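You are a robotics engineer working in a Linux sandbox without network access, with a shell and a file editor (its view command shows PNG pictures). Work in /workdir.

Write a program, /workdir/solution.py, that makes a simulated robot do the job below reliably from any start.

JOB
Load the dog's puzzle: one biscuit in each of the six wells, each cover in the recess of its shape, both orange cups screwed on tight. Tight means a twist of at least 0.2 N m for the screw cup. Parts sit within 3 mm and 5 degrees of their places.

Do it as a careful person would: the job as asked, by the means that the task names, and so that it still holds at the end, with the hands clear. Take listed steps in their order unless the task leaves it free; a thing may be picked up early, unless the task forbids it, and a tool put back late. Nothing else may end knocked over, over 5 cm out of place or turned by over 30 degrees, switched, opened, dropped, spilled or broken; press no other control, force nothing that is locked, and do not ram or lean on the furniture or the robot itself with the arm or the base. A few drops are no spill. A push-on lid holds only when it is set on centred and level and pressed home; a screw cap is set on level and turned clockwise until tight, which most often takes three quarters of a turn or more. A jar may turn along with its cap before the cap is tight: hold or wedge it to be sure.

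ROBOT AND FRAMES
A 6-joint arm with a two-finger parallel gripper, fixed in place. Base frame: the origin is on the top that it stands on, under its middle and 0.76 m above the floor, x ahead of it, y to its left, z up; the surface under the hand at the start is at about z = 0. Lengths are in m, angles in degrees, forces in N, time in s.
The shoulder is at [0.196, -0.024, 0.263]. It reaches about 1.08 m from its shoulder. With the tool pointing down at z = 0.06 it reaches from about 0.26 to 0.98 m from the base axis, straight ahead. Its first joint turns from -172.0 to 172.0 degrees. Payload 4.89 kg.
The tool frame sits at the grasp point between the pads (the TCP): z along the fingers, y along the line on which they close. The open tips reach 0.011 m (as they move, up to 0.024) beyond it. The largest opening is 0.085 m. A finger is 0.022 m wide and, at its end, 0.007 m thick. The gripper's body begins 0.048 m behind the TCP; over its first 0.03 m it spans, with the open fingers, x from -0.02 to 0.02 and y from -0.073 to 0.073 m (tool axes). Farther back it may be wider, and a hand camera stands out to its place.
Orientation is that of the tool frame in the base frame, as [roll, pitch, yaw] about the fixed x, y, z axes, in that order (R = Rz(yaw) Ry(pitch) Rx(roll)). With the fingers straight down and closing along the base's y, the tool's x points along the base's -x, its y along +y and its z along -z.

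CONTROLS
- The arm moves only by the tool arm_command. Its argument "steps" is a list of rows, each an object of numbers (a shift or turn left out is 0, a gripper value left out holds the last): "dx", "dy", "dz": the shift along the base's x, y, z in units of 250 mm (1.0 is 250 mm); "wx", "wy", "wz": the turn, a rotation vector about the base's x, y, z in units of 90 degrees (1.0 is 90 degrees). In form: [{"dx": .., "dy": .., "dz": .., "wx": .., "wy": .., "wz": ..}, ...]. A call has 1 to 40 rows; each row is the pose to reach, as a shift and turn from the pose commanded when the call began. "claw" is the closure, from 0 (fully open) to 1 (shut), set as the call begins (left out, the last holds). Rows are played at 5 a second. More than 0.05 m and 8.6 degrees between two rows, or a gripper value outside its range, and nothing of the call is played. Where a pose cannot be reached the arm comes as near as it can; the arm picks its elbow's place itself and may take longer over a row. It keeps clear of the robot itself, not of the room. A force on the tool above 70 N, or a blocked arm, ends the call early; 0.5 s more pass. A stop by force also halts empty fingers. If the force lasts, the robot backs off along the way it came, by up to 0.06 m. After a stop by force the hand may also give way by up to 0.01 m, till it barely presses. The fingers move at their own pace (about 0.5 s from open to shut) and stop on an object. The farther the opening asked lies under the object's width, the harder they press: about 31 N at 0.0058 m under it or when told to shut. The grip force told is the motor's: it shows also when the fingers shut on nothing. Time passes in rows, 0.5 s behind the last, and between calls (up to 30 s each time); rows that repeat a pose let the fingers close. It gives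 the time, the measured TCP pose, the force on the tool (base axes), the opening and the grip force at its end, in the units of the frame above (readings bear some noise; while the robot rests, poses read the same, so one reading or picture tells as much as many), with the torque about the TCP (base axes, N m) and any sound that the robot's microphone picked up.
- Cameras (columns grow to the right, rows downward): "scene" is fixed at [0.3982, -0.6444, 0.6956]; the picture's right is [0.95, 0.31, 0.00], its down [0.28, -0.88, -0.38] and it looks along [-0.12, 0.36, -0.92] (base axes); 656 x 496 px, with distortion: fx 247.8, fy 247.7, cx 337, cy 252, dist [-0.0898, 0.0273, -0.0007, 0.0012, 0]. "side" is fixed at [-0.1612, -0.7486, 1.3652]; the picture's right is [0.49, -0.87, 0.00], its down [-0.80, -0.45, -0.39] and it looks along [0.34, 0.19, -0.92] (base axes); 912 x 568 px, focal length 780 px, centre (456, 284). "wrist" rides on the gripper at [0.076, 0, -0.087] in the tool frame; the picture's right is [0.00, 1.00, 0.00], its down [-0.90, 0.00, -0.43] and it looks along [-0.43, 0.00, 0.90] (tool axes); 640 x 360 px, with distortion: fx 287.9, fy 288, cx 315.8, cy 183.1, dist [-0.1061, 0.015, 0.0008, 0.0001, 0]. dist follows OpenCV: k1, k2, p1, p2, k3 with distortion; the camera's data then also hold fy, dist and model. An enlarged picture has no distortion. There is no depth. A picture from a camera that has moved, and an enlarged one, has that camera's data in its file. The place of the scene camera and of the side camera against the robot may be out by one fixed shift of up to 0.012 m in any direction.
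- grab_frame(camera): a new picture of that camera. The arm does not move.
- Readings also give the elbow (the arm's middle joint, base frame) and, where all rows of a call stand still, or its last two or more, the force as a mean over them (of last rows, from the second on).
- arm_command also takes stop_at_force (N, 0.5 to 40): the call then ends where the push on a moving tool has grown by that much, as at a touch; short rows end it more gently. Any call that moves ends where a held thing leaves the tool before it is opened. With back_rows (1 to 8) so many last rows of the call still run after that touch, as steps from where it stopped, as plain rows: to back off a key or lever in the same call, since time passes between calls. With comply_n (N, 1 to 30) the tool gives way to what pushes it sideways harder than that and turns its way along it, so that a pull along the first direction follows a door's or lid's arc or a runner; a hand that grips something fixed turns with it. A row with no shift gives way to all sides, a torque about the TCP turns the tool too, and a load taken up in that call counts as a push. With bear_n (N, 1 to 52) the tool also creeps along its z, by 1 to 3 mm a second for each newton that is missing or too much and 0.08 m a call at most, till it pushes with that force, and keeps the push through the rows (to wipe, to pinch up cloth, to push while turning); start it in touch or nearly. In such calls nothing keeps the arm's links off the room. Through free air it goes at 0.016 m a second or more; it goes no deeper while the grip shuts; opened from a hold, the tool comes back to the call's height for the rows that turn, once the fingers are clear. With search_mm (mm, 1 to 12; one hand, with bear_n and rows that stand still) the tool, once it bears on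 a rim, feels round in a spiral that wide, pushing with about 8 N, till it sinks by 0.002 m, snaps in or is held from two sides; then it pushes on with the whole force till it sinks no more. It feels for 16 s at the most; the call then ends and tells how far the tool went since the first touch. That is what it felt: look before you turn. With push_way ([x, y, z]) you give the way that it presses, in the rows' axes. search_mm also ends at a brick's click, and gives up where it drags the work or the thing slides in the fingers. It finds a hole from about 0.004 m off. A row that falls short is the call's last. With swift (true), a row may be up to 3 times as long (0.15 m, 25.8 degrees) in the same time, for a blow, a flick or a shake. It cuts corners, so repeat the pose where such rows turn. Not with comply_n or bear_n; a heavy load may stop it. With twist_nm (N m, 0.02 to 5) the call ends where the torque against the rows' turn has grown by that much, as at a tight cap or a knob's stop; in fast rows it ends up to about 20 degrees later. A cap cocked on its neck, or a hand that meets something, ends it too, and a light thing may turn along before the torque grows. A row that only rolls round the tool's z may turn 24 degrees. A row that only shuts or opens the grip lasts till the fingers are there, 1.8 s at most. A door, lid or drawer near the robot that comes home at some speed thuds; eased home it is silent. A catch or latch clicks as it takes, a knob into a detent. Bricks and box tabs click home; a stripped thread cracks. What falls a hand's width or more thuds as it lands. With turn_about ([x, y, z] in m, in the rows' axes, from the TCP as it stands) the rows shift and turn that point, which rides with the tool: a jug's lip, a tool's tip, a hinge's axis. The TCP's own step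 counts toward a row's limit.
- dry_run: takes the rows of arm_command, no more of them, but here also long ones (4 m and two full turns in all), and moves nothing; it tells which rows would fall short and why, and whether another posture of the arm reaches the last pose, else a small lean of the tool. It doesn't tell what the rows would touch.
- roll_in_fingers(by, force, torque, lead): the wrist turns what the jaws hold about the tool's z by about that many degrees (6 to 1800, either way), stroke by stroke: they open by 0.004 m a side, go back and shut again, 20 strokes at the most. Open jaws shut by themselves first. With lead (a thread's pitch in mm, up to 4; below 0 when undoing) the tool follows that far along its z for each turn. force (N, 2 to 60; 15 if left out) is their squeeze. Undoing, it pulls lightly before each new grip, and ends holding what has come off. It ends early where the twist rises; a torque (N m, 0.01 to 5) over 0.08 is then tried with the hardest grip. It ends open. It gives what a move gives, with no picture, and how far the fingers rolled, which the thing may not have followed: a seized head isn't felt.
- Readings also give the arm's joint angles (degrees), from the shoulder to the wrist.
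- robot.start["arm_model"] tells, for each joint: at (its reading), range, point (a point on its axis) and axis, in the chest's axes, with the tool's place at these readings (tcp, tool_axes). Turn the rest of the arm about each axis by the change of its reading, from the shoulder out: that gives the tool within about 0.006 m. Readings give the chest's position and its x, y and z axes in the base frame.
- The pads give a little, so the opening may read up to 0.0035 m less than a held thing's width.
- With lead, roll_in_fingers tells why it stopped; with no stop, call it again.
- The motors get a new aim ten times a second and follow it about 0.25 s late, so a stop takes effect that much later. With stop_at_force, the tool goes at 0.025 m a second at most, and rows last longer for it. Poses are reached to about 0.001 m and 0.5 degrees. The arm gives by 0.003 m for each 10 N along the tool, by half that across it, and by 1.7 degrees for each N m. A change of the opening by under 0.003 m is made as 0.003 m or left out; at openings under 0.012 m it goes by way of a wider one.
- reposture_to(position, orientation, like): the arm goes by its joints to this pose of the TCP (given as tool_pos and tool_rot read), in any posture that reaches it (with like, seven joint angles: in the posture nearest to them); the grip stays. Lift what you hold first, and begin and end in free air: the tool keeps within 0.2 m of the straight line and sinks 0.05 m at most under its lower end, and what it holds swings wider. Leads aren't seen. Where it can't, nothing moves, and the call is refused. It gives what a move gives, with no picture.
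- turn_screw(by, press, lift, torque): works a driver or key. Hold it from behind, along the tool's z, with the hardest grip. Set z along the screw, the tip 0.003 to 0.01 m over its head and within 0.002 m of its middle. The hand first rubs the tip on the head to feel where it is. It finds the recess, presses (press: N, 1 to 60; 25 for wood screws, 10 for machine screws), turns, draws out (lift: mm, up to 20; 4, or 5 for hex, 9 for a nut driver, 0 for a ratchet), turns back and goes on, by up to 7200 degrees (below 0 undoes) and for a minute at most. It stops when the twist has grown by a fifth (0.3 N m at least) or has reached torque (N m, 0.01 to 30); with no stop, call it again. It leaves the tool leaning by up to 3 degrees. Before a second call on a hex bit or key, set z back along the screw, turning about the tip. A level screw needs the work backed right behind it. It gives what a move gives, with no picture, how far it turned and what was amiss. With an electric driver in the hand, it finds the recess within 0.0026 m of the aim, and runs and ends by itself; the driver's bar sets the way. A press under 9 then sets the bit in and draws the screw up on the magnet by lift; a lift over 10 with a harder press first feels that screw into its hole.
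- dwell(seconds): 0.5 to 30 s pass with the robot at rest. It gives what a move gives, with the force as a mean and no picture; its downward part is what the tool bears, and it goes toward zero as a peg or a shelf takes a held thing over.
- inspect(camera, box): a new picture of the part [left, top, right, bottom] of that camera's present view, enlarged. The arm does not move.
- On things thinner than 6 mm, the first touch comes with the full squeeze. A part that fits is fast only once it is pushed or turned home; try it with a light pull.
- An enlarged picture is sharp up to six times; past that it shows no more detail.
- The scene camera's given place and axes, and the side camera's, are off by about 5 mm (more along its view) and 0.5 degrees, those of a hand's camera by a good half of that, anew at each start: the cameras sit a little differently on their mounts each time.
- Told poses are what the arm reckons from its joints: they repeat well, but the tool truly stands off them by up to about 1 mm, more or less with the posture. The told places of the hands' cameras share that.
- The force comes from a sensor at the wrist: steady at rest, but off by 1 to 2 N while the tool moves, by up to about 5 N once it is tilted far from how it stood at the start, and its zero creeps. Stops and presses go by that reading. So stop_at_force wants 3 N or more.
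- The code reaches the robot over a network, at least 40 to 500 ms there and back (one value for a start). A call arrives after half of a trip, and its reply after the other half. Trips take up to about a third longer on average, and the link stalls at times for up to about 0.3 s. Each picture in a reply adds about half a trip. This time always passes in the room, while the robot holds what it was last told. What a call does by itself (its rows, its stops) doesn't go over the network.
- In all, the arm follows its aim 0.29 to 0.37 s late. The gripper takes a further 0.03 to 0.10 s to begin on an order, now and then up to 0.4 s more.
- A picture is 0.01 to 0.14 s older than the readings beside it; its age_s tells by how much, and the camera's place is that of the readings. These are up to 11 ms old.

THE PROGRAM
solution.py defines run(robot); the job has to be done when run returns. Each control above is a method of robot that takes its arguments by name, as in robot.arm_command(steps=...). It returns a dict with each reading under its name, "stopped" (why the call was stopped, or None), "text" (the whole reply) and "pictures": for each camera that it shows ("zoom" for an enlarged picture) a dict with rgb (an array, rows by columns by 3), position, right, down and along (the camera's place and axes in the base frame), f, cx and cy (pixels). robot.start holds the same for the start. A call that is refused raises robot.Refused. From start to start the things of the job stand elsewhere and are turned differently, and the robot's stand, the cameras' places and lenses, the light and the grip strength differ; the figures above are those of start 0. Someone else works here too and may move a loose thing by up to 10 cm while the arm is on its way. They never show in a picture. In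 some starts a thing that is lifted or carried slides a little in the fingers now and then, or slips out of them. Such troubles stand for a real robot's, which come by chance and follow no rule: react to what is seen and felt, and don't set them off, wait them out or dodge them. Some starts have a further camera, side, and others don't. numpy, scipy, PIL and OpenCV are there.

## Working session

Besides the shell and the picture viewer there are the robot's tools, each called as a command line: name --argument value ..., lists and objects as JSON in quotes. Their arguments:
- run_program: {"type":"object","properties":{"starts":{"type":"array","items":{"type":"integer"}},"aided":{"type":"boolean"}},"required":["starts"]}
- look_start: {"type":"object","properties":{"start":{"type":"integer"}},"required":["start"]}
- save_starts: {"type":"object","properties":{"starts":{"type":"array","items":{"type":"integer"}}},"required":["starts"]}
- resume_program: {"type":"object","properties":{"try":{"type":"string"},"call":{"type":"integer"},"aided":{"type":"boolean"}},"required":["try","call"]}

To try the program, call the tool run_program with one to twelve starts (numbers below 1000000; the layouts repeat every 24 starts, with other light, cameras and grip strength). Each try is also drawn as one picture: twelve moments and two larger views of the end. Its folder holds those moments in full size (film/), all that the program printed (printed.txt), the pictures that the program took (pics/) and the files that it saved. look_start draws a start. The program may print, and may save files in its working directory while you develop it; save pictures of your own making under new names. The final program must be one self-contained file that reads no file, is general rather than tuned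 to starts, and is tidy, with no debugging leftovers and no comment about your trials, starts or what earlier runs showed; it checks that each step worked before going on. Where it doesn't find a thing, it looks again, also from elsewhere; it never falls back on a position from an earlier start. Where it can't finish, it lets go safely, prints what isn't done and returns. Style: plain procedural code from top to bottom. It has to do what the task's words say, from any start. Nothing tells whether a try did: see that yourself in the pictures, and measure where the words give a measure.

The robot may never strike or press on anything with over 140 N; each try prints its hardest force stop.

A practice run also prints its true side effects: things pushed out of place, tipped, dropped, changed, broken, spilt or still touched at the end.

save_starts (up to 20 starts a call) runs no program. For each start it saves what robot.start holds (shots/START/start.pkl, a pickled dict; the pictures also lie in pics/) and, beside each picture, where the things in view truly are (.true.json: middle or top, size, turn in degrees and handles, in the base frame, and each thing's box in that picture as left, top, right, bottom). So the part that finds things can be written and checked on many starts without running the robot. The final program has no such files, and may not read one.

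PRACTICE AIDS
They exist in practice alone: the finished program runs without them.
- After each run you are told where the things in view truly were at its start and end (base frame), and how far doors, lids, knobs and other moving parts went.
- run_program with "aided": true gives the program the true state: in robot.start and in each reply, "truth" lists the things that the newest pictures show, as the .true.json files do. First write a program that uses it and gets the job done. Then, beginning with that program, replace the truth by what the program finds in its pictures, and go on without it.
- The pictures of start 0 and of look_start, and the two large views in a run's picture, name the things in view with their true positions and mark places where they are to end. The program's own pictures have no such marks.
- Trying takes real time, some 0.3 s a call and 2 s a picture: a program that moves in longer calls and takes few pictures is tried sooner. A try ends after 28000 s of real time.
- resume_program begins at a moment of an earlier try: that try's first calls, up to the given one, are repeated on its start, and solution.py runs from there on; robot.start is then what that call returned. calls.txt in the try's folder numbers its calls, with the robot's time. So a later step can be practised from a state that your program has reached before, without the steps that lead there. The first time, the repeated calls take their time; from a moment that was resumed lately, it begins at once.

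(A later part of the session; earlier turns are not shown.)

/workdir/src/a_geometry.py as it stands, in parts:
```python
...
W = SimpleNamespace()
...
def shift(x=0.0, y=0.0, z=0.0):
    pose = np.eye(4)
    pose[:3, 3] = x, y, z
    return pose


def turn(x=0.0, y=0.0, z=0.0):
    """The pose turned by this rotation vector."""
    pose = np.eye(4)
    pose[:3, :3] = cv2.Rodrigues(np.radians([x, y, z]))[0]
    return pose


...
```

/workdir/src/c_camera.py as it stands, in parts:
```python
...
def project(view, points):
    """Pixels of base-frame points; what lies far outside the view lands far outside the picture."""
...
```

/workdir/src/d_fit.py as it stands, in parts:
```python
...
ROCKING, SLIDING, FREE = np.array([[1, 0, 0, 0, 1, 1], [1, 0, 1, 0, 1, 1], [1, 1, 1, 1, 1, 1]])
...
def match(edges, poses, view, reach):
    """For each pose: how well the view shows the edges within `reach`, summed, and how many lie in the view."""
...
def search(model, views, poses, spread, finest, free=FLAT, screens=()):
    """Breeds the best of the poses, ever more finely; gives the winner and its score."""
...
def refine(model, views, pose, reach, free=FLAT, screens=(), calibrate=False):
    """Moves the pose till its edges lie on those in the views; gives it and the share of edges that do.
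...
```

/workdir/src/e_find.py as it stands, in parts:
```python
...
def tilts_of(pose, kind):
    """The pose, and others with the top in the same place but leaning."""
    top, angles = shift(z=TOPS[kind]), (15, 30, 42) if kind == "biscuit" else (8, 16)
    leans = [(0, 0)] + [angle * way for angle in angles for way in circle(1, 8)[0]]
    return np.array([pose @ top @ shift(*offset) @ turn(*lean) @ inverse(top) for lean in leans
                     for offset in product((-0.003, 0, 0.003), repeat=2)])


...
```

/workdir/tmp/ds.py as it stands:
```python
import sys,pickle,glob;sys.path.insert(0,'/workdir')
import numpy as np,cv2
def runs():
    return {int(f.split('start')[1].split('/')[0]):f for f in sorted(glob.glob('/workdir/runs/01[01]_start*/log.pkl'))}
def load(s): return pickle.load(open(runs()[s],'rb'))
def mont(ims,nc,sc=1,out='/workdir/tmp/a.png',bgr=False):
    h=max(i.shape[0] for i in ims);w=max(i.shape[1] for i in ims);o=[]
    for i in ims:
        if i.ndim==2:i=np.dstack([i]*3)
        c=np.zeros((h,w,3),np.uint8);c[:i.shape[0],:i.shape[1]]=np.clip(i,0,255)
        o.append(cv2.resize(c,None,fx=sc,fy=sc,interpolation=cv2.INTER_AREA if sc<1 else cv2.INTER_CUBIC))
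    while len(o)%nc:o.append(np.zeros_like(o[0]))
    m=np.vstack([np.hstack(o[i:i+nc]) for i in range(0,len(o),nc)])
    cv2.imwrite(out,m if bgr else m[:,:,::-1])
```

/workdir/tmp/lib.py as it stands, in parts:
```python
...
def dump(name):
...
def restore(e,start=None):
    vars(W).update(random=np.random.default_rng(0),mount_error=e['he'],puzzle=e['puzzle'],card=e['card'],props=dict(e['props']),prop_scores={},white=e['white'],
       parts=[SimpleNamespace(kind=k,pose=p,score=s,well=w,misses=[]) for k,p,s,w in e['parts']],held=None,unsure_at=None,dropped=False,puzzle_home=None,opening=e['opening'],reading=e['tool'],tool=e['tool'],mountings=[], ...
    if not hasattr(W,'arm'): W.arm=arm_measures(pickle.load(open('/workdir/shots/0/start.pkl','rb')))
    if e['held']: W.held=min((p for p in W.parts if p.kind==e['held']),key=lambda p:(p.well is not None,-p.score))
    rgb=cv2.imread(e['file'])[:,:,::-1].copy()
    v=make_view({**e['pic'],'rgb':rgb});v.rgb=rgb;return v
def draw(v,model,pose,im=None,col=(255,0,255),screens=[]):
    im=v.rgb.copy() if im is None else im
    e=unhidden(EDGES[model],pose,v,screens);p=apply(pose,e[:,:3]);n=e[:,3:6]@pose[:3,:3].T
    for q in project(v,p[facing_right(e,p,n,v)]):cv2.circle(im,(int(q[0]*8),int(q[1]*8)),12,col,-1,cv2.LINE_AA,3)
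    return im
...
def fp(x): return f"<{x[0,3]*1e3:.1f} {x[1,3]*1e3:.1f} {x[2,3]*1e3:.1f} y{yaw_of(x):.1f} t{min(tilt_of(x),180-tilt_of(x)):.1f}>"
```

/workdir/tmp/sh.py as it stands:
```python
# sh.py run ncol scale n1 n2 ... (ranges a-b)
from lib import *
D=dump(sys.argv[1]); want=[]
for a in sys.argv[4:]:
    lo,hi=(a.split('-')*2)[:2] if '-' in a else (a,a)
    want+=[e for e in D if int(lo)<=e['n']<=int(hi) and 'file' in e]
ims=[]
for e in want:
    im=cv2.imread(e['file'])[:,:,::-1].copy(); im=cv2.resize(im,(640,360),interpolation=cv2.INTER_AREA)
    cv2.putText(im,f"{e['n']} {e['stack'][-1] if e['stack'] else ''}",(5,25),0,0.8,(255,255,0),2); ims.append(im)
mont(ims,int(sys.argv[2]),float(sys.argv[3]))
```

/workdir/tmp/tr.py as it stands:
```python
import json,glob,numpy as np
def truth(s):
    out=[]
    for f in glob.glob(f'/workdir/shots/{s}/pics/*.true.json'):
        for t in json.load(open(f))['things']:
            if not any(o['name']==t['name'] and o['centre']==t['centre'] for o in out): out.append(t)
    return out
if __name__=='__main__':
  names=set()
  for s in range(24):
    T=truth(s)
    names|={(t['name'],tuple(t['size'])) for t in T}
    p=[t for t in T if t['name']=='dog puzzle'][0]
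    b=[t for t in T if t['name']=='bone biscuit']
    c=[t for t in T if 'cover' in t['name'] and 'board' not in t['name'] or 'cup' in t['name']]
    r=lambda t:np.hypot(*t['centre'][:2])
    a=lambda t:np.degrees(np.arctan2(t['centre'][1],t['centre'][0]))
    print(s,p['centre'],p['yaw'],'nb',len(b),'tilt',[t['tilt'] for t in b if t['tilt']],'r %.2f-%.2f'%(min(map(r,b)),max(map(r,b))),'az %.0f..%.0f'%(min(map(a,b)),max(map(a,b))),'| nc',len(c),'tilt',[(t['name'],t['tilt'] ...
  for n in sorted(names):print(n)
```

```bash
cd /workdir; python - <<'E'
import re,glob
for f in sorted(glob.glob('runs/01[6-9]_*/log.txt')+glob.glob('runs/020_*/log.txt')):
    L=open(f).read().split('\n')
    last=None
    for i,l in enumerate(L):
        m=re.match(r'\s*approach \((\w+),<(.*?)>\) (.*)',l)
        if m: last=m
        if 'feel_to' in l and last and last.group(1) in('ends','corners','waist'):
            so=[]
            j=i+1
            while j<len(L) and ('set_opening' in L[j] or '!!' in L[j]):
                so.append(re.sub(r'.*set_opening ','',L[j]).replace('0.0','') if 'set_opening' in L[j] else '!!'); j+=1
            t=float(last.group(2).split('t')[-1])
            if len(so)!=1 or last.group(1)!='ends' or t>45:
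                print(f[5:17],last.group(1),last.group(2),'|',' ; '.join(so[::2])[:150])
            last=None
E
```

```text
016_start77/ ends 224.5 -144.0 30.0 y-151.9 t51.6 | 385 -> 4 4.4N
016_start77/ waist 220.0 -157.0 34.3 y141.3 t23.4 | 182 -> 184 N ; 169 -> 173 0.2N ; 157 -> 16 0.7N ; !!
016_start99/ ends 126.2 174.2 23.8 y-146.7 t56.0 | 385 -> 4 5.4N
017_start76/ waist 45.7 -263.5 28.5 y115.0 t32.0 | 180 -> 18 N ; 166 -> 168 0.1N ; 152 -> 151 0.2N ; 138 -> 139 0.8N ; 124 -> 128 1.5N ; 110 -> 128 4.4N
017_start76/ waist 184.7 -392.9 29.3 y120.0 t0.0 | 180 -> 2 4.6N
017_start76/ waist 141.6 -383.6 33.6 y47.0 t8.0 | 180 -> 18 0.1N ; 166 -> 165 1.0N ; 152 -> 157 0.1N ; 138 -> 136 0.8N ; 124 -> 128 8.4N
017_start82/ waist 137.7 -272.9 40.6 y122.9 t8.0 | !! ; 230 -> 227 N
017_start85/ ends 155.0 -317.1 37.6 y-121.2 t0.0 | 383 -> 387 0.1N ; 369 -> 369 0.1N ; 355 -> 359 N ; 341 -> 341 0.1N ; 327 -> 328 N ; 313 -> 32 N ; 299 -> 299 0.1N ; 530 -> 528 N
017_start88/ waist 101.8 -283.4 38.4 y127.5 t16.0 | 180 -> 207 6.4N
017_start98/ waist 1044.8 -237.6 28.5 y156.6 t32.0 | 180 -> 183 0.5N ; 166 -> 165 0.1N ; 152 -> 135 1.0N ; 138 -> 135 0.5N ; !! ; 174 -> 18 0.4N
018_start102 waist 500.0 -109.3 29.3 y-46.5 t0.0 | 162 -> 184 7.6N ; 139 -> 184 18.9N
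018_start102 ends 297.9 -106.3 38.9 y-179.2 t8.0 | 383 -> 4 5.5N
018_start103 waist 45.3 -409.8 30.6 y-176.5 t8.0 | 162 -> 2 10.9N
018_start103 waist 45.6 -409.8 30.6 y2.7 t8.0 | 162 -> 192 8.7N
018_start103 ends 43.9 -416.3 27.0 y-87.4 t32.0 | 383 -> 4 2.8N ; 371 -> 4 6.9N
018_start103 ends 45.0 -419.6 23.8 y95.3 t56.0 | 383 -> 4 5.3N
018_start103 waist 51.8 -408.3 28.5 y-174.2 t32.0 | 162 -> 159 0.3N ; 139 -> 144 0.5N ; 116 -> 128 2.8N ; 094 -> 128 8.0N ; 320 -> 324 0.2N
018_start103 waist 49.5 -408.1 28.7 y6.8 t24.0 | 162 -> 188 5.6N ; 139 -> 184 12.5N
018_start103 ends 43.9 -417.2 29.4 y-82.6 t47.9 | 383 -> 4 4.4N
018_start103 waist 45.1 -408.3 30.6 y-172.6 t8.0 | 162 -> 196 9.4N
018_start103 ends 44.0 -418.8 24.8 y97.4 t64.0 | 383 -> 4 2.5N ; 371 -> 4 6.5N
018_start104 waist 74.7 -245.6 27.7 y94.3 t40.0 | 162 -> 169 0.1N ; 139 -> 14 0.4N ; 116 -> 127 3.2N ; 094 -> 127 9.2N
018_start107 waist 274.7 -200.9 29.3 y84.1 t0.0 | 162 -> 192 10.1N
018_start107 waist 274.3 -201.2 29.3 y-96.3 t0.0 | 162 -> 184 8.8N
018_start107 ends 283.2 -201.9 28.3 y174.5 t48.0 | 383 -> 4 4.0N
018_start107 waist 273.4 -207.1 28.7 y86.9 t24.0 | 162 -> 196 10.7N
018_start96/ waist 203.0 -284.8 29.3 y-162.2 t0.0 | 162 -> 192 6.9N ; 139 -> 181 10.2N
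018_start96/ ends 226.9 -88.6 29.0 y177.7 t27.5 | 383 -> 4 2.4N ; 371 -> 4 7.0N
019_start108 corners 84.7 -348.0 36.6 y-155.5 t16.0 | 398 -> 417 4.8N
019_start113 ends 359.5 160.9 37.2 y-98.9 t0.2 | 383 -> 399 2.8N ; 371 -> 399 6.5N
019_start116 corners 115.2 -278.9 38.7 y148.4 t8.0 | 398 -> 415 5.4N
019_start127 ends 198.7 -493.9 27.6 y-159.0 t0.0 | 383 -> 403 2.6N ; 371 -> 4 6.0N
019_start127 ends 236.3 -379.3 37.6 y-172.2 t0.0 | 383 -> 403 2.4N ; 371 -> 4 5.8N
019_start127 ends 292.0 -348.4 37.6 y-89.6 t0.0 | 383 -> 4 3.0N ; 371 -> 4 5.7N
019_start127 ends 44.1 -412.3 26.8 y89.7 t16.0 | 383 -> 4 2.9N ; 371 -> 4 5.9N
019_start128 waist 73.4 -246.2 27.7 y94.0 t40.0 | 162 -> 163 N ; 139 -> 145 0.3N ; 116 -> 128 4.0N ; 094 -> 128 15.9N
019_start128 corners 352.8 -351.2 33.4 y-174.8 t4.0 | 398 -> 417 7.4N
020_start120 waist 204.7 -285.5 29.3 y-161.9 t0.0 | 162 -> 184 8.0N ; 139 -> 184 2N
020_start122 waist 1042.7 -238.6 28.5 y156.9 t32.0 | 162 -> 159 0.3N ; 139 -> 14 0.3N ; 116 -> 128 2.4N ; 094 -> 128 7.2N ; 320 -> 324 0.1N
020_start122 waist 1043.4 -239.2 28.5 y155.8 t32.0 | 162 -> 164 0.3N ; 139 -> 149 0.5N ; 116 -> 128 2.5N ; 094 -> 128 6.9N ; 320 -> 324 0.1N
020_start122 waist 1041.7 -238.8 29.5 y156.0 t48.0 | 162 -> 168 0.1N ; 139 -> 136 0.1N ; 116 -> 128 2.1N ; 094 -> 128 6.8N ; 320 -> 324 N
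020_start122 waist 1043.7 -240.2 28.5 y155.9 t32.0 | 162 -> 164 0.1N ; 139 -> 144 0.4N ; 116 -> 128 3.2N ; 094 -> 128 7.2N ; 320 -> 324 0.1N
020_start122 waist 1041.4 -240.2 29.5 y155.9 t48.0 | 162 -> 168 0.1N ; 139 -> 136 0.1N ; 116 -> 128 1.9N ; 094 -> 128 7.4N ; 320 -> 324 0.1N
020_start122 waist 1043.8 -241.5 28.5 y156.0 t32.0 | 162 -> 164 N ; 139 -> 144 0.4N ; 116 -> 128 2.8N ; 094 -> 128 7.3N ; 320 -> 324 0.1N
020_start122 waist 1041.6 -240.8 29.5 y156.2 t48.0 | 162 -> 164 0.1N ; 139 -> 144 N ; 116 -> 128 2.8N ; 094 -> 128 7.7N ; 320 -> 324 N
020_start122 waist 1044.3 -242.3 28.5 y156.2 t32.0 | 162 -> 164 0.2N ; 139 -> 136 0.2N ; 116 -> 128 2.4N ; 094 -> 128 7.3N ; 320 -> 324 N
020_start122 waist 1041.8 -242.1 29.5 y156.4 t48.0 | 162 -> 159 N ; 139 -> 14 0.1N ; 116 -> 128 3.1N ; 094 -> 128 7.0N ; 320 -> 324 N
020_start122 waist 1044.9 -242.7 28.5 y156.5 t32.0 | 162 -> 164 0.3N ; 139 -> 144 0.6N ; 116 -> 128 2.3N ; 094 -> 128 7.9N ; 320 -> 324 N
020_start122 waist 1042.4 -242.1 29.5 y156.9 t48.0 | 162 -> 164 0.1N ; 139 -> 144 0.1N ; 116 -> 128 2.7N ; 094 -> 128 6.9N ; 320 -> 324 0.1N
020_start122 waist 1044.9 -243.9 28.5 y157.1 t32.0 | 162 -> 164 N ; 139 -> 128 3.4N ; 116 -> 128 1.9N ; 094 -> 128 7.0N ; 320 -> 324 N
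020_start122 waist 1042.8 -243.2 29.5 y157.2 t48.0 | 162 -> 159 0.1N ; 139 -> 14 N ; 116 -> 128 2.4N ; 094 -> 128 7.6N ; 320 -> 324 N
020_start122 waist 1045.6 -244.5 28.5 y157.2 t32.0 | 162 -> 164 0.2N ; 139 -> 144 0.3N ; 116 -> 128 3.1N ; 094 -> 128 7.3N ; 320 -> 324 0.2N
020_start122 waist 1043.5 -244.1 29.5 y157.4 t48.0 | 162 -> 168 N ; 139 -> 136 N ; 116 -> 128 1.9N ; 094 -> 128 6.7N ; 320 -> 324 N
020_start122 waist 1046.1 -245.6 28.5 y157.3 t32.0 | 162 -> 159 0.6N ; 139 -> 14 N ; 116 -> 128 2.7N ; 094 -> 128 6.7N ; 320 -> 324 N
020_start122 waist 1043.7 -244.9 29.5 y157.8 t48.0 | 162 -> 159 0.2N ; 139 -> 14 0.1N ; 116 -> 128 2.9N ; 094 -> 128 6.7N ; 320 -> 324 N
020_start122 waist 1046.5 -245.8 28.5 y157.7 t32.0 | 162 -> 164 0.5N ; 139 -> 144 0.3N ; 116 -> 128 2.4N ; 094 -> 128 7.3N ; 320 -> 324 N
020_start122 waist 1044.2 -245.6 29.5 y157.9 t48.0 | 162 -> 164 0.1N ; 139 -> 144 0.1N ; 116 -> 128 2.6N ; 094 -> 128 7.4N ; 320 -> 324 N
020_start122 waist 1046.7 -246.8 28.5 y157.8 t32.0 | 162 -> 164 0.1N ; 139 -> 128 1.9N ; 116 -> 128 1.5N ; 094 -> 128 7.1N ; 320 -> 324 N
020_start122 waist 1044.5 -246.1 29.5 y157.8 t48.0 | 162 -> 164 0.1N ; 139 -> 144 0.1N ; 116 -> 128 2.8N ; 094 -> 128 7.2N ; 320 -> 324 0.1N
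020_start122 waist 1046.9 -247.1 28.5 y157.9 t32.0 | 162 -> 164 0.7N ; 139 -> 136 0.1N ; 116 -> 128 1.8N ; 094 -> 128 7.1N ; 320 -> 324 0.1N
020_start122 waist 1044.6 -247.1 29.5 y158.5 t48.0 | 162 -> 159 0.1N ; 139 -> 14 N ; 116 -> 128 2.8N ; 094 -> 128 7.0N ; 320 -> 324 0.1N
020_start122 waist 1047.2 -248.3 28.5 y158.5 t32.0 | 162 -> 159 0.5N ; 139 -> 14 0.1N ; 116 -> 128 2.9N ; 094 -> 128 7.3N ; 320 -> 324 0.1N
020_start122 waist 1045.0 -248.7 29.1 y158.7 t48.2 | 162 -> 168 N ; 139 -> 136 N ; 116 -> 128 2.1N ; 094 -> 128 7.0N ; 320 -> 324 N
020_start122 waist 1047.7 -250.0 28.5 y158.6 t32.0 | 162 -> 164 0.2N ; 139 -> 128 2.3N ; 116 -> 128 2.6N ; 094 -> 128 7.1N ; 320 -> 324 N
020_start122 waist 1045.3 -249.4 29.5 y158.6 t48.0 | 162 -> 164 0.1N ; 139 -> 144 N ; 116 -> 128 2.6N ; 094 -> 128 6.8N ; 320 -> 324 0.1N
020_start122 waist 1047.8 -250.9 28.5 y158.5 t32.0 | 162 -> 159 0.2N ; 139 -> 14 0.5N ; 116 -> 128 2.8N ; 094 -> 128 7.9N ; 320 -> 324 0.1N
020_start123 corners 120.6 172.5 26.8 y-125.1 t32.0 | !! ; 435 -> 437 0.1N ; 428 -> 429 N ; 424 -> 426 0.1N
020_start124 waist 45.0 -261.6 28.5 y115.1 t32.0 | 162 -> 163 0.1N ; 139 -> 127 4.4N ; 116 -> 127 3.7N ; 094 -> 127 13.1N
020_start125 ends 225.5 -145.2 30.2 y-151.7 t51.5 | 383 -> 4 5.1N
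020_start126 waist 502.0 -109.6 29.3 y133.8 t0.0 | 162 -> 185 12.2N
020_start139 ends 413.8 -205.4 27.6 y-63.2 t0.0 | 383 -> 38 0.1N ; 371 -> 373 N ; 359 -> 361 0.1N ; 347 -> 352 0.1N ; 335 -> 331 N ; 323 -> 32 0.1N ; 530 -> 531 0.1N
```

```bash
cd /workdir; grep -nE 'note_parts|measure_part|load_biscuit|FAILED' runs/020_start122/log.txt | cut -c1-220 | sed -n 1,75p
```

```text
25:  note_parts cup(214,-471 0.81) pen(367,-437 0.78) hex(173,-401 0.62)
30:  note_parts bis(874,-256 0.69) bis(937,-302 0.69) bis(897,-363 0.67) bis(798,-240 0.65) bis(746,-353 0.34) cup(214,-471 0.81) pen(367,-437 0.78) hex(173,-401 0.62)
32: [82s #36] load_biscuit pentagon
36:    note_parts bis(876,-254 0.77) bis(895,-363 0.75) bis(932,-296 0.71) bis(795,-241 0.59) cup(214,-471 0.81) pen(367,-437 0.78) hex(173,-401 0.62) bis(746,-353 0.34)
42:   measure_part True
48:   measure_part True
70: [122s #61] load_biscuit hexagon
74:    note_parts bis(895,-363 0.76) bis(933,-295 0.73) bis(1049,-241 0.59) cup(214,-471 0.81) pen(367,-437 0.78) hex(173,-401 0.62) bis(795,-241 0.59) bis(746,-353 0.34)
80:   measure_part True
86:   measure_part True
108: [165s #86] load_biscuit far neck
112:    note_parts bis(933,-295 0.77) bis(1049,-241 0.57) cup(214,-471 0.81) pen(367,-437 0.78) hex(173,-401 0.62) bis(795,-241 0.59) bis(746,-353 0.34)
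118:   measure_part True
124:   measure_part True
146: [210s #111] load_biscuit near neck
150:    note_parts bis(799,-240 0.62) cup(214,-471 0.81) pen(367,-437 0.78) hex(173,-401 0.62) bis(1049,-241 0.57) bis(746,-353 0.34)
156:   measure_part True
162:   measure_part True
168:   measure_part True
190: [253s #139] load_biscuit square
194:    note_parts bis(1049,-241 0.76) cup(214,-471 0.81) pen(367,-437 0.78) hex(173,-401 0.62) bis(746,-353 0.34)
200:   measure_part True
206:   measure_part True
218:   FAILED take the fingers missed the biscuit
219: [296s #160] load_biscuit square
223:    note_parts bis(1050,-242 0.76) cup(214,-471 0.81) pen(367,-437 0.78) hex(173,-401 0.62) bis(746,-353 0.34)
229:   measure_part True
235:   measure_part True
247:   FAILED take the fingers missed the biscuit
248: [338s #181] load_biscuit square
252:    note_parts bis(1051,-243 0.77) cup(214,-471 0.81) pen(367,-437 0.78) hex(173,-401 0.62) bis(746,-353 0.34)
258:   measure_part True
264:   measure_part True
276:   FAILED take the fingers missed the biscuit
277: [381s #202] load_biscuit square
281:    note_parts bis(755,-341 0.32) cup(214,-471 0.81) pen(367,-437 0.78) hex(173,-401 0.62) bis(1051,-243 0.77)
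287:   measure_part False
290:    note_parts bis(1050,-243 0.75) cup(214,-471 0.81) pen(367,-437 0.78) hex(173,-401 0.62)
296:   measure_part True
302:   measure_part True
314:   FAILED take the fingers missed the biscuit
315: [430s #227] load_biscuit square
319:    note_parts bis(1051,-244 0.77) cup(214,-471 0.81) pen(367,-437 0.78) hex(173,-401 0.62)
325:   measure_part True
331:   measure_part True
343:   FAILED take the fingers missed the biscuit
344: [473s #248] load_biscuit square
348:    note_parts bis(1051,-244 0.77) cup(214,-471 0.81) pen(367,-437 0.78) hex(173,-401 0.62)
354:   measure_part True
360:   measure_part True
372:   FAILED take the fingers missed the biscuit
373: [515s #269] load_biscuit square
377:    note_parts bis(1051,-245 0.77) cup(214,-471 0.81) pen(367,-437 0.78) hex(173,-401 0.62)
383:   measure_part True
389:   measure_part True
401:   FAILED take the fingers missed the biscuit
402: [557s #290] load_biscuit round
406:    note_parts bis(1051,-245 0.77) cup(214,-471 0.81) pen(367,-437 0.78) hex(173,-401 0.62)
412:   measure_part True
418:   measure_part True
430:   FAILED take the fingers missed the biscuit
431: [600s #311] load_biscuit round
435:    note_parts bis(1052,-246 0.76) cup(214,-471 0.81) pen(367,-437 0.78) hex(173,-401 0.62)
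441:   measure_part True
447:   measure_part True
459:   FAILED take the fingers missed the biscuit
460: [643s #332] load_biscuit round
464:    note_parts bis(1052,-246 0.76) cup(214,-471 0.81) pen(367,-437 0.78) hex(173,-401 0.62)
470:   measure_part True
476:   measure_part True
488:   FAILED take the fingers missed the biscuit
489: [685s #353] load_biscuit round
493:    note_parts bis(1052,-244 0.77) cup(214,-471 0.81) pen(367,-437 0.78) hex(173,-401 0.62)
499:   measure_part True
505:   measure_part True
```

```bash
cd /workdir; sed -n 277,290p runs/020_start122/log.txt | cut -c1-200; cd tmp; python sh.py 020_start122 2 1 203-207; python - <<'E'
from tr import *
t=truth(2)
for x in t:
    if 'bisc' in x['name']: print(x['name'],x['centre'],x.get('tilt'),x.get('yaw'))
E
```

```text
 [381s #202] load_biscuit square
  [381s #202] take biscuit
   [381s #202] survey [ 746.4 -353.1    3.1] 0.2
    look_at True [-35.9   0.8   0.1  14.8  -2.2  -8.4]
    note_parts bis(755,-341 0.32) cup(214,-471 0.81) pen(367,-437 0.78) hex(173,-401 0.62) bis(1051,-243 0.77)
    -> survey True
    search biscuit (v206) (<755.6 -343.2 1.2 y104.2 t19.1>,0.2185)
    refine biscuit (<758.8 -341.9 -1.6 y104.4 t28.3>,0.3676)
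    search biscuit (v206) (<752.0 -341.4 0.0 y106.6 t0.0>,0.2211)
    refine biscuit (<752.2 -341.4 0.0 y106.0 t0.0>,0.3824)
   measure_part False
   [385s #206] survey [1050.7 -242.8    0. ] 0.2
    look_at True [ -21.5    1.     0.1  -14.9    2.  -157.4]
    note_parts bis(1050,-243 0.75) cup(214,-471 0.81) pen(367,-437 0.78) hex(173,-401 0.62)
bone biscuit [0.8, -0.238, 0.011] 24 12.0
bone biscuit [0.751, -0.341, 0.012] 28 105.0
bone biscuit [0.874, -0.253, 0.016] 0 92.0
bone biscuit [0.934, -0.295, 0.016] 0 4.0
bone biscuit [1.05, -0.241, 0.006] 0 157.0
bone biscuit [0.896, -0.363, 0.016] 0 169.0
```

```bash
cd /workdir; cat src/d_fit.py
```

```text
# ---------------------------------------------------------------- edge models
# A model has a row for each point on an edge: place (0:3), outward normal (3:6), when it shows (6),
# how far the thing's colour reaches inward (7), and which change of log colour to expect inward (8:11).

ALWAYS, FAR_SIDE, NEAR_SIDE = 0, 1, -1
ANY_CHANGE, LIGHTER, REDDER = np.zeros(3), np.full(3, 0.33), np.array([1.4, -2.2, 0.8])
TINTS = {"square": np.array([1.0, -1.4, 0.4]), "pentagon": np.array([-0.8, 0.9, -0.1]),
         "round": np.array([-0.3, 1.3, -1.0]), "hexagon": np.array([-0.7, 0.0, 0.7]),
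         "cup": np.array([1.3, 0.0, -0.9]), "biscuit": np.array([-1.0, 2.4, -0.4])}
SHEET = np.hypot(CARD_LEAN, CARD_TOP)
CARD_FACE = turn(x=np.degrees(np.arctan2(CARD_TOP, CARD_LEAN)))


def edge_rows(points, normals, height, change, shows=ALWAYS, depth=1.0):
    rows = np.tile([0, 0, height, 0, 0, 0, shows, depth, *change], (len(points), 1)).astype(float)
    rows[:, :2], rows[:, 3:5] = points, normals
    return rows


def circle(radius, count, at=(0.0, 0.0), first=0.0, last=360.0):
    angles = np.radians(first + (np.arange(count) + 0.5) / count * (last - first))
    normals = np.c_[np.cos(angles), np.sin(angles)]
    return at + radius * normals, normals


def outline(sides, apothem, at=(0.0, 0.0)):
    if not sides:
        return circle(apothem, 36, at)
    shares = np.tile(np.linspace(-0.85, 0.85, 36 // sides), sides) * np.tan(np.pi / sides)
    normals = np.repeat(side_normals(sides)[:, :2], 36 // sides, axis=0)
    return at + apothem * (normals + shares[:, None] * normals[:, ::-1] * [-1, 1]), normals


def rectangle(size, at=(0.0, 0.0)):
    points, normals = outline(4, 0.5)
    return at + points * size, normals


def biscuit_edges(rim, dot):
    quarter = np.vstack([
        edge_rows(*circle(LOBE_RADIUS, 8, LOBE_AT, -50, 155), BISCUIT_TOP, rim, depth=0.004),
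        edge_rows([[x, WAIST] for x in (0.001, 0.004, 0.007)], [0, 1], BISCUIT_TOP, rim, depth=0.004)])
    rows = [quarter * [sx, sy, 1, sx, sy, 1, 1, 1, 1, 1, 1] for sx, sy in product((-1, 1), repeat=2)]
    dots = [edge_rows(*circle(0.001, 4, (x, 0)), BISCUIT_TOP, dot, depth=0.001) for x in (-0.008, 0, 0.008)]
    return np.vstack(rows + dots)


def cover_edges(kind):
    sides, apothem, _ = COVERS[kind]
    return np.vstack([edge_rows(*outline(sides, apothem), COVER_TOP - 0.0003, TINTS[kind], FAR_SIDE, 0.008),
                      edge_rows(*outline(sides, apothem), 0.0003, TINTS[kind], NEAR_SIDE, 0.008),
                      edge_rows(*circle(KNOB_RADIUS, 24), KNOB_TOP - 0.001, -TINTS[kind], FAR_SIDE, 0.008)])


def cup_edges():
    dots = [edge_rows(*circle(0.0019, 4, at), CUP_TOP, -LIGHTER, depth=0.0019) for at in circle(0.012, 6)[0]]
    return np.vstack([edge_rows(*circle(CUP_RADIUS, 48), CUP_TOP - 0.002, TINTS["cup"], FAR_SIDE, 0.008),
                      edge_rows(*circle(CUP_RADIUS, 24), 0.0005, TINTS["cup"], NEAR_SIDE, 0.008)] + dots)


def puzzle_edges():
    painted = [edge_rows(*outline(sides, apothem, WELLS[kind]), PUZZLE_TOP, TINTS[kind], depth=0.0017)
               for kind, (sides, _, apothem) in COVERS.items()]
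    mouths = [edge_rows(*circle(WELL_RADIUS, 24, WELLS[name]), NECK_TOP, -LIGHTER, NEAR_SIDE) for name in NECKS]
    return np.vstack(painted + mouths)


def card_edges():
    sheet = edge_rows(*rectangle((2 * CARD_HALF, SHEET), (0, SHEET / 2)), 0.0, 0.6 * LIGHTER, depth=0.004)
    sheet[:, :3], sheet[:, 3:6] = apply(CARD_FACE, sheet[:, :3]), apply(CARD_FACE, sheet[:, 3:6])
    foot = edge_rows(*rectangle((2 * CARD_HALF, CARD_FOOT), (0, CARD_FOOT / 2)), 0.002, 0.6 * LIGHTER)
    return np.vstack([sheet, foot[foot[:, 1] > 0.001]])


def puzzle_sketch():
    wells = [edge_rows(*circle(0.026, 6, at), PUZZLE_TOP, -LIGHTER) for at in WELLS.values()]
    return np.vstack([edge_rows(*rectangle((0.28, 0.195)), PUZZLE_TOP, LIGHTER)] + wells)


EDGES = {"biscuit": biscuit_edges(ANY_CHANGE, -LIGHTER), "sunk biscuit": biscuit_edges(2.5 * LIGHTER, -2.5 * LIGHTER),
         "cup": cup_edges(), **{kind: cover_edges(kind) for kind in COVERS},
         "puzzle": puzzle_edges(), "puzzle sketch": puzzle_sketch(), "card": card_edges(),
         "plate": edge_rows(*circle(PLATE_RADIUS, 36), PLATE_TOP, 0.4 * TINTS["hexagon"]),
         **{name: edge_rows(*rectangle(size), BOARD_TOP, REDDER) for name, size in BOARD_SIZES.items()}}


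# ---------------------------------------------------------------- fitting a model to pictures

# Which of x, y, z and the three turns a fit may change.
FLAT, RAISED, TILTED = np.array([[1, 1, 0, 0, 0, 1], [1, 1, 1, 0, 0, 1], [1, 1, 0, 1, 1, 1]])
ROCKING, SLIDING, FREE = np.array([[1, 0, 0, 0, 1, 1], [1, 0, 1, 0, 1, 1], [1, 1, 1, 1, 1, 1]])


def pixel_size(view, points):
    return np.linalg.norm(points - view.camera[:3, 3], axis=-1) / view.focal[0]


def facing_right(edges, points, normals, view):
    """Which edge points lie on the side of the thing where they show against the background."""
    return edges[:, 6] * ((points - view.camera[:3, 3]) * normals).sum(axis=-1) >= 0


def strength(edges, change):
    """How strongly these changes of log colour (last axis) are the ones that the edges (next to last) expect."""
    return np.where(edges[:, 8:].any(axis=1), (change * edges[:, 8:]).sum(axis=-1),
                    0.6 * np.linalg.norm(change, axis=-1))


def unhidden(edges, pose, view, screens):
    points = apply(pose, edges[:, :3])
    return edges[~hidden(points, view.camera[:3, 3], view.hand + screens, 0.0005)]


def match(edges, poses, view, reach):
    """For each pose: how well the view shows the edges within `reach`, summed, and how many lie in the view."""
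    points = edges[:, :3] @ poses[:, :3, :3].transpose(0, 2, 1) + poses[:, None, :3, 3]
    normals = edges[:, 3:6] @ poses[:, :3, :3].transpose(0, 2, 1)
    reach = np.maximum(reach, 1.5 * pixel_size(view, poses[:, None, :3, 3]))
    inner = project(view, points - normals * np.minimum(reach, edges[:, 7])[..., None])
    outer = project(view, points + normals * reach[..., None])
    seen = in_picture(view, inner) & in_picture(view, outer) & facing_right(edges, points, normals, view)
    inside = sample(view.image, inner)
    shown = np.tanh(strength(edges, inside - sample(view.image, outer)) / 0.25)
    plain = ~edges[:, 8:].any(axis=1)
    if plain.any():
        unlike = inside[:, plain] - np.median(inside[:, plain], axis=1, keepdims=True)
        shown[:, plain] *= 1.3 * np.exp(-(unlike ** 2).sum(axis=-1) / 0.04) - 0.3
    return (shown * seen).sum(axis=1), seen.sum(axis=1)


def scores(models, poses, views, reach):
    """The mean match of each pose over the views; a pose that is little seen scores low."""
    results = []
    for first in range(0, len(poses), 4000):
        total, count = np.sum([match(edges, poses[first:first + 4000], view, reach)
                               for edges, view in zip(models, views) if len(edges)], axis=0)
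        results.append(total / (count + 12))
    return np.concatenate(results)


def nudged(poses, steps):
    """The poses shifted and turned (in radians) about their own places, in the base's axes."""
    moved = np.broadcast_to(poses, (len(steps), 4, 4)).copy()
    moved[:, :3, :3] = Rotation.from_rotvec(steps[:, 3:]).as_matrix() @ moved[:, :3, :3]
    moved[:, :3, 3] += steps[:, :3]
    return moved


def pose_grid(pose, half, step, yaws):
    span = np.arange(-half, half + step / 2, step)
    return nudged(pose, np.array([[x, y, 0, 0, 0, np.radians(yaw)] for x, y, yaw in product(span, span, yaws)]))


def search(model, views, poses, spread, finest, free=FLAT, screens=()):
    """Breeds the best of the poses, ever more finely; gives the winner and its score."""
    edges = EDGES[model]
    size = np.linalg.norm(edges[:, :2], axis=1).max()
    models = [edges] * len(views)
    while True:
        marks = scores(models, poses, views, spread)
        best = poses[np.argsort(-marks)[:12]]
        if spread <= finest:
            return best[0], marks.max()
        models = [unhidden(edges, best[0], view, list(screens)) for view in views]
        if not any(map(len, models)):
            return best[0], 0.0
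        parents = best[np.arange(70 * free.sum()) % len(best)]
        steps = W.random.normal(size=(len(parents), 6)) * free * spread / [1.6, 1.6, 1.6, size, size, 1.6 * size]
        poses = np.vstack([best, nudged(parents, steps)])
        spread *= 0.75


def find_edges(edges, pose, view, reach):
    """Looks across each edge point for its edge; gives the points, the planes they belong in, and weights."""
    points, normals = apply(pose, edges[:, :3]), edges[:, 3:6] @ pose[:3, :3].T
    pixel = pixel_size(view, pose[:3, 3])
    offsets = np.linspace(-1, 1, 41) * (reach + 3 * pixel)
    pixels = project(view, points + offsets[:, None, None] * normals)
    seen = in_picture(view, pixels).all(axis=0) & facing_right(edges, points, normals, view)
    colours = sample(view.image, pixels)
    lag = int(np.clip(np.ceil(1.5 * pixel / (offsets[1] - offsets[0])), 2, 10))
    slopes = strength(edges, colours[:-2 * lag] - colours[2 * lag:])
    offsets = offsets[lag:-lag, None]
    peak = (slopes * (1 - 0.5 * (offsets / offsets[-1]) ** 2)).argmax(axis=0)
    top = slopes[peak, np.arange(len(edges))]
    near = np.maximum(slopes - 0.6 * top, 0) * (abs(np.arange(len(offsets))[:, None] - peak) <= 2 * lag) + 1e-9
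    found = points + normals * ((near * offsets).sum(axis=0) / near.sum(axis=0))[:, None]
    planes = unit(np.cross(np.cross(pose[:3, 2], normals), found - view.camera[:3, 3]))
    gaps = ((found - points) * planes).sum(axis=1)
    return points[seen], planes[seen], gaps[seen], np.clip(top / 0.15 - 0.25, 0, 1)[seen]


def refine(model, views, pose, reach, free=FLAT, screens=(), calibrate=False):
    """Moves the pose till its edges lie on those in the views; gives it and the share of edges that do.

    With `calibrate`, the hand camera's mounting error is solved for as well.
    """
    for reach in reach * np.array([1, 1, 0.6, 0.4, 0.25, 0.15, 0.15]):
        rows, wanted, hits = [np.zeros((0, 12))], [np.zeros(0)], [np.zeros(12)]
        for view in views:
            edges = unhidden(EDGES[model], pose, view, list(screens))
            if len(edges):
                points, planes, gaps, trust = find_edges(edges, pose, view, reach)
                noise = 0.0002 + 0.5 * pixel_size(view, pose[:3, 3])
                weights = np.sqrt(trust / (1 + (gaps / (noise + 0.3 * reach)) ** 2) ** 2) / noise
                eye, axes = view.camera[:3, 3], view.camera[:3, :3]
                rows.append(weights[:, None] * np.c_[planes, np.cross(points - pose[:3, 3], planes),
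                                                     -planes @ axes, -np.cross(points - eye, planes) @ axes])
                wanted.append(weights * gaps)
                hits.append((trust > 0.2) & (abs(gaps) < 2 * noise))
        rows = np.vstack(rows) * np.r_[free, [calibrate] * 6]
        stiffness = np.repeat([300, 10, 600, 700], 3) ** 2
        mounting = np.r_[np.zeros(6), W.mount_error[:3, 3], np.radians(turn_between(np.eye(4), W.mount_error))]
        step = np.linalg.solve(rows.T @ rows + np.diag(stiffness),
                               rows.T @ np.concatenate(wanted) - stiffness * mounting)
        pose = nudged(pose, step[None, :6])[0]
        if calibrate:
            W.mount_error = W.mount_error @ nudged(np.eye(4), step[None, 6:])[0]
            for view in views:
                view.camera = view.told @ W.mount_error
    return pose, np.concatenate(hits).mean()
```

View /workdir/tmp/a.png

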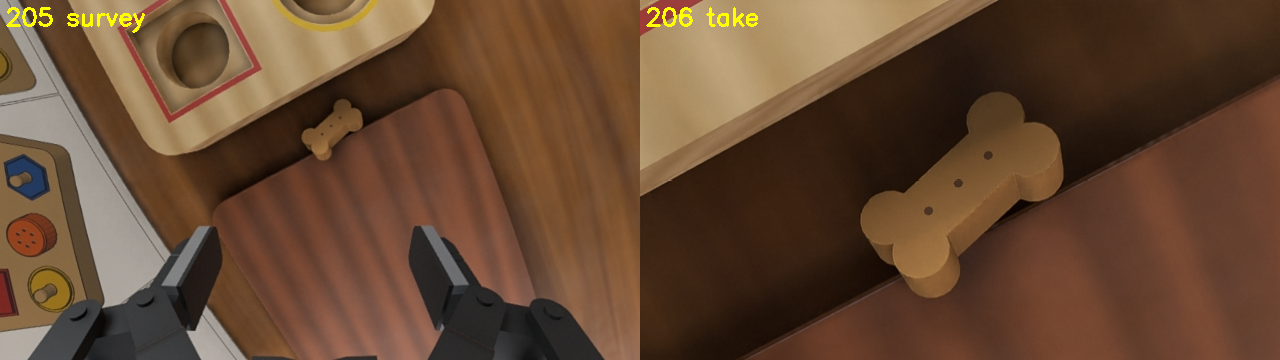

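```bash
cd /workdir/tmp; cat > q1.py <<'E'
from lib import *
D=dump('020_start122')
e=next(e for e in D if e['n']==206)
v=restore(e)
print([t for t in e['truth'] if 'bisc' in t['name']])
part=SimpleNamespace(kind='biscuit',pose=shift(.755,-.341,0.002)@turn(z=105),score=1,well=None,misses=[])
W.parts=[p for p in W.parts if p.kind!='biscuit']
ims=[]
poses=tilts_of(part.pose,'biscuit')
pose,score=search('biscuit',[v],poses,0.0025,0.0004,FREE,[])
p2,share=refine('biscuit',[v],pose,0.001,FREE,[])
print(fp(pose),score,fp(p2),share)
ims.append(draw(v,'biscuit',pose));ims.append(draw(v,'biscuit',p2))
for r in (28,-28):
    p=shift(.751,-.341,.012)@turn(z=105)@turn(x=r)@shift(z=-.006)
    ims.append(draw(v,'biscuit',p))
    p,sc=search('biscuit',[v],p[None],0.0015,0.0004,FREE,[])
    p2,share=refine('biscuit',[v],p,0.001,FREE,[])
    print(fp(p),sc,fp(p2),share)
    ims.append(draw(v,'biscuit',p2))
ims=[cv2.resize(i[50:330,180:480],None,fx=1.5,fy=1.5) for i in ims]
cv2.imwrite('a.png',np.vstack([np.hstack(ims[0::2]),np.hstack(ims[1::2])])[:,:,::-1])
E
python q1.py
```

```text
[{'name': 'bone biscuit', 'centre': [0.58, -0.31, 0.015], 'size': [0.041, 0.022, 0.012], 'yaw': 5.0, 'tilt': 0, 'foot_top_z': [0.009, 0.021]}, {'name': 'bone biscuit', 'centre': [0.751, -0.341, 0.012], 'size': [0.041, 0.022, 0.012], 'yaw': 105.0, 'tilt': 28, 'foot_top_z': [-0.001, 0.025]}, {'name': 'bone biscuit', 'centre': [0.492, -0.394, 0.015], 'size': [0.041, 0.022, 0.012], 'yaw': 65.0, 'tilt': 0, 'foot_top_z': [0.009, 0.021]}, {'name': 'bone biscuit', 'centre': [0.58, -0.394, 0.015], 'size': [0.041, 0.022, 0.012], 'yaw': -25.0, 'tilt': 0, 'foot_top_z': [0.009, 0.021]}, {'name': 'bone biscuit', 'centre': [1.052, -0.243, 0.006], 'size': [0.041, 0.022, 0.012], 'yaw': 156.0, 'tilt': 0, 'foot_top_z': [0.0,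 0.012]}, {'name': 'bone biscuit', 'centre': [0.492, -0.305, 0.015], 'size': [0.041, 0.022, 0.012], 'yaw': 154.0, 'tilt': 0, 'foot_top_z': [0.009, 0.021]}, {'name': 'biscuit board', 'centre': [0.885, -0.35, 0.005], 'size': [0.25, 0.2, 0.01], 'yaw': 180.0, 'tilt': 0, 'foot_top_z': [0.0, 0.01]}]
<754.7 -343.4 2.4 y104.3 t16.1> 0.22945517950262406 <754.9 -341.9 -0.8 y105.1 t12.9> 0.36764705882352944
<747.5 -341.1 7.1 y108.1 t28.0> 0.2271796570646525 <749.6 -340.2 2.9 y107.4 t17.2> 0.38235294117647056
<754.1 -341.2 8.9 y103.7 t32.3> 0.2663499715812212 <753.4 -341.5 7.5 y104.7 t28.9> 0.8235294117647058
```

View /workdir/tmp/a.png

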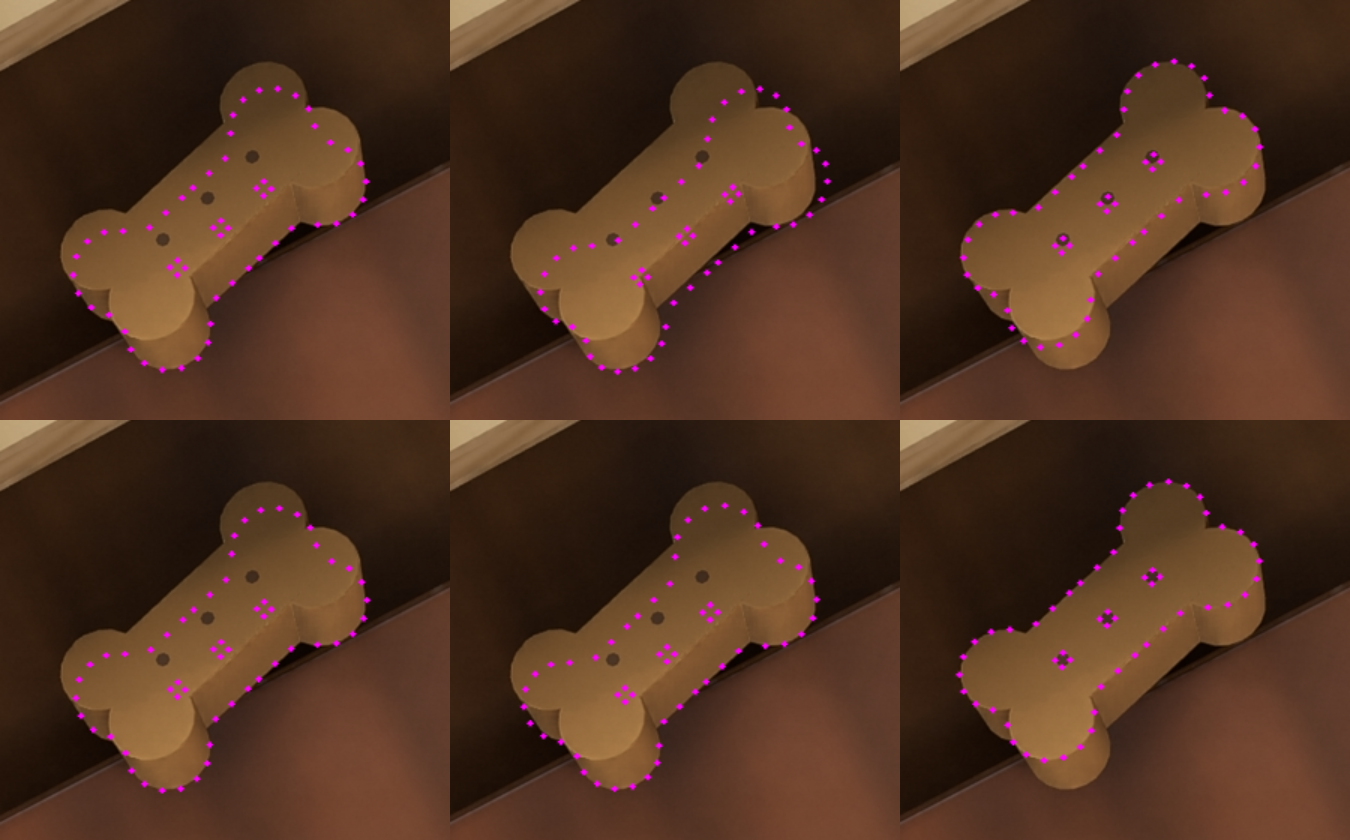

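```bash
cd /workdir/tmp; ls -t | head -50; cat ed.py; du -sh ../runs; df -h /workdir | tail -1; ls ../runs | grep -E '^0(15|16|17)'
```

```text
a.png
q1.py
x_dent.py
solution_020.py
t29.py
e2.py
t25.py
lib.py
e1.py
t28.py
wells.pkl
t27.py
t26.py
t24.py
e6.py
e5.py
e4.py
e3.py
t23.py
t22.py
t21.py
t20.py
t12.py
sh.py
t11.py
cd.py
t10.py
t9.py
ed.py
t7.py
t8.py
t6.py
t5.py
t4.py
t3.py
t2.py
cal.pkl
t1.py
ds.py
d7.py
d6.py
d5.py
d4.py
d3.py
d2.py
z_collect.py
d1.py
m7.py
m6.py
m5.py
def sub(f,a,b):
    f='/workdir/src/'+[x for x in __import__('os').listdir('/workdir/src') if x.startswith(f+'_')][0]
    s=open(f).read(); assert s.count(a)==1,(f,s.count(a),a); open(f,'w').write(s.replace(a,b))
def subfn(f,name,new):
    import re
    f='/workdir/src/'+[x for x in __import__('os').listdir('/workdir/src') if x.startswith(f+'_')][0]
    s=open(f).read(); i=s.index(f'def {name}('); m=re.search(r'\n\n\n(?=\S)|\n*\Z',s[i:]); 
    open(f,'w').write(s[:i]+new.strip('\n')+s[i+m.start():] if new else s[:i]+s[i+m.end():])
2.5G	../runs
/dev/vda        252G  4.1G   78G   5% /
015_start52
015_start53
015_start54
015_start58
015_start60
015_start72
015_start74
015_start75
016_start77
016_start99
017_start76
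017_start82
017_start85
017_start86
017_start88
017_start90
017_start95
017_start98
```

```bash
cd /workdir/tmp; cat > bm_make.py <<'E'
from lib import *
cases=[]
for d in sorted(glob.glob('/workdir/runs/01[6-9]_*')+glob.glob('/workdir/runs/020_*')):
    name=os.path.basename(d)
    if not os.path.exists(d+'/dump.pkl'): continue
    D=dump(name); seen=[]
    for a,b in zip(D,D[1:]):
        if a['stack'][-1:]==['survey'] and b['stack'][-1:]==['take'] and 'load_biscuit' in b['stack'] and 'file' in a and 'file' in b and b['truth']:
            v=restore(b)
            T=[t for t in b['truth'] if t['name']=='bone biscuit']
            if not T: continue
            t=min(T,key=lambda t:np.linalg.norm(project(v,np.array(t['centre']))-v.size/2))
            if np.linalg.norm(project(v,np.array(t['centre']))-v.size/2)>120: continue
            if any(np.linalg.norm(np.array(t['centre'])-s)<0.012 for s in seen): continue
            seen.append(np.array(t['centre']))
            cases.append((name,a,b,t))
pickle.dump(cases,open('bm.pkl','wb'))
print(len(cases),sum(c[3]['tilt']>3 for c in cases))
for c in cases:
    if c[3]['tilt']>3: print(c[0],c[2]['n'],c[3]['centre'],c[3]['tilt'])
E
python bm_make.py
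```

```text
222 43
016_start77 137 [0.224, -0.151, 0.012] 18
016_start77 207 [0.223, -0.228, 0.012] 17
016_start99 170 [0.09, 0.41, 0.012] 17
017_start76 121 [0.185, -0.391, 0.006] 180
017_start82 195 [0.085, -0.439, 0.011] 31
017_start85 218 [0.259, -0.455, 0.014] 28
017_start90 87 [0.494, -0.155, 0.013] 21
017_start90 115 [0.301, -0.187, 0.013] 23
017_start90 169 [0.251, -0.135, 0.013] 22
017_start95 185 [0.076, -0.412, 0.011] 21
017_start95 229 [0.191, -0.458, 0.013] 27
017_start98 124 [0.751, -0.341, 0.012] 28
017_start98 177 [0.8, -0.238, 0.011] 24
018_start102 224 [0.285, -0.174, 0.012] 19
018_start104 142 [0.119, -0.464, 0.012] 18
018_start104 203 [0.347, -0.352, 0.013] 27
018_start107 162 [0.368, -0.205, 0.014] 25
018_start119 164 [0.076, -0.412, 0.011] 21
018_start119 192 [0.191, -0.458, 0.013] 27
018_start96 134 [0.232, -0.166, 0.015] 31
018_start96 162 [0.229, -0.089, 0.011] 36
018_start97 227 [0.187, -0.464, 0.012] 17
019_start108 111 [0.083, -0.463, 0.012] 17
019_start108 164 [0.184, -0.458, 0.011] 38
019_start108 192 [0.294, -0.451, 0.013] 22
019_start113 65 [0.343, 0.004, 0.014] 28
019_start118 91 [0.442, -0.216, 0.012] 16
019_start118 144 [0.34, -0.233, 0.012] 17
019_start118 188 [0.535, -0.039, 0.011] 33
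019_start128 155 [0.119, -0.464, 0.012] 18
019_start128 208 [0.347, -0.352, 0.013] 27
019_start131 162 [0.368, -0.205, 0.014] 25
020_start120 152 [0.232, -0.166, 0.015] 31
020_start120 180 [0.229, -0.089, 0.011] 36
020_start121 186 [0.187, -0.464, 0.012] 17
020_start122 115 [0.8, -0.238, 0.011] 24
020_start122 206 [0.751, -0.341, 0.012] 28
020_start123 121 [0.09, 0.41, 0.012] 17
020_start124 205 [0.162, -0.361, 0.015] 27
020_start125 106 [0.223, -0.228, 0.012] 17
020_start125 134 [0.224, -0.151, 0.012] 18
020_start126 186 [0.285, -0.174, 0.012] 19
020_start139 240 [0.254, -0.213, 0.012] 19
```

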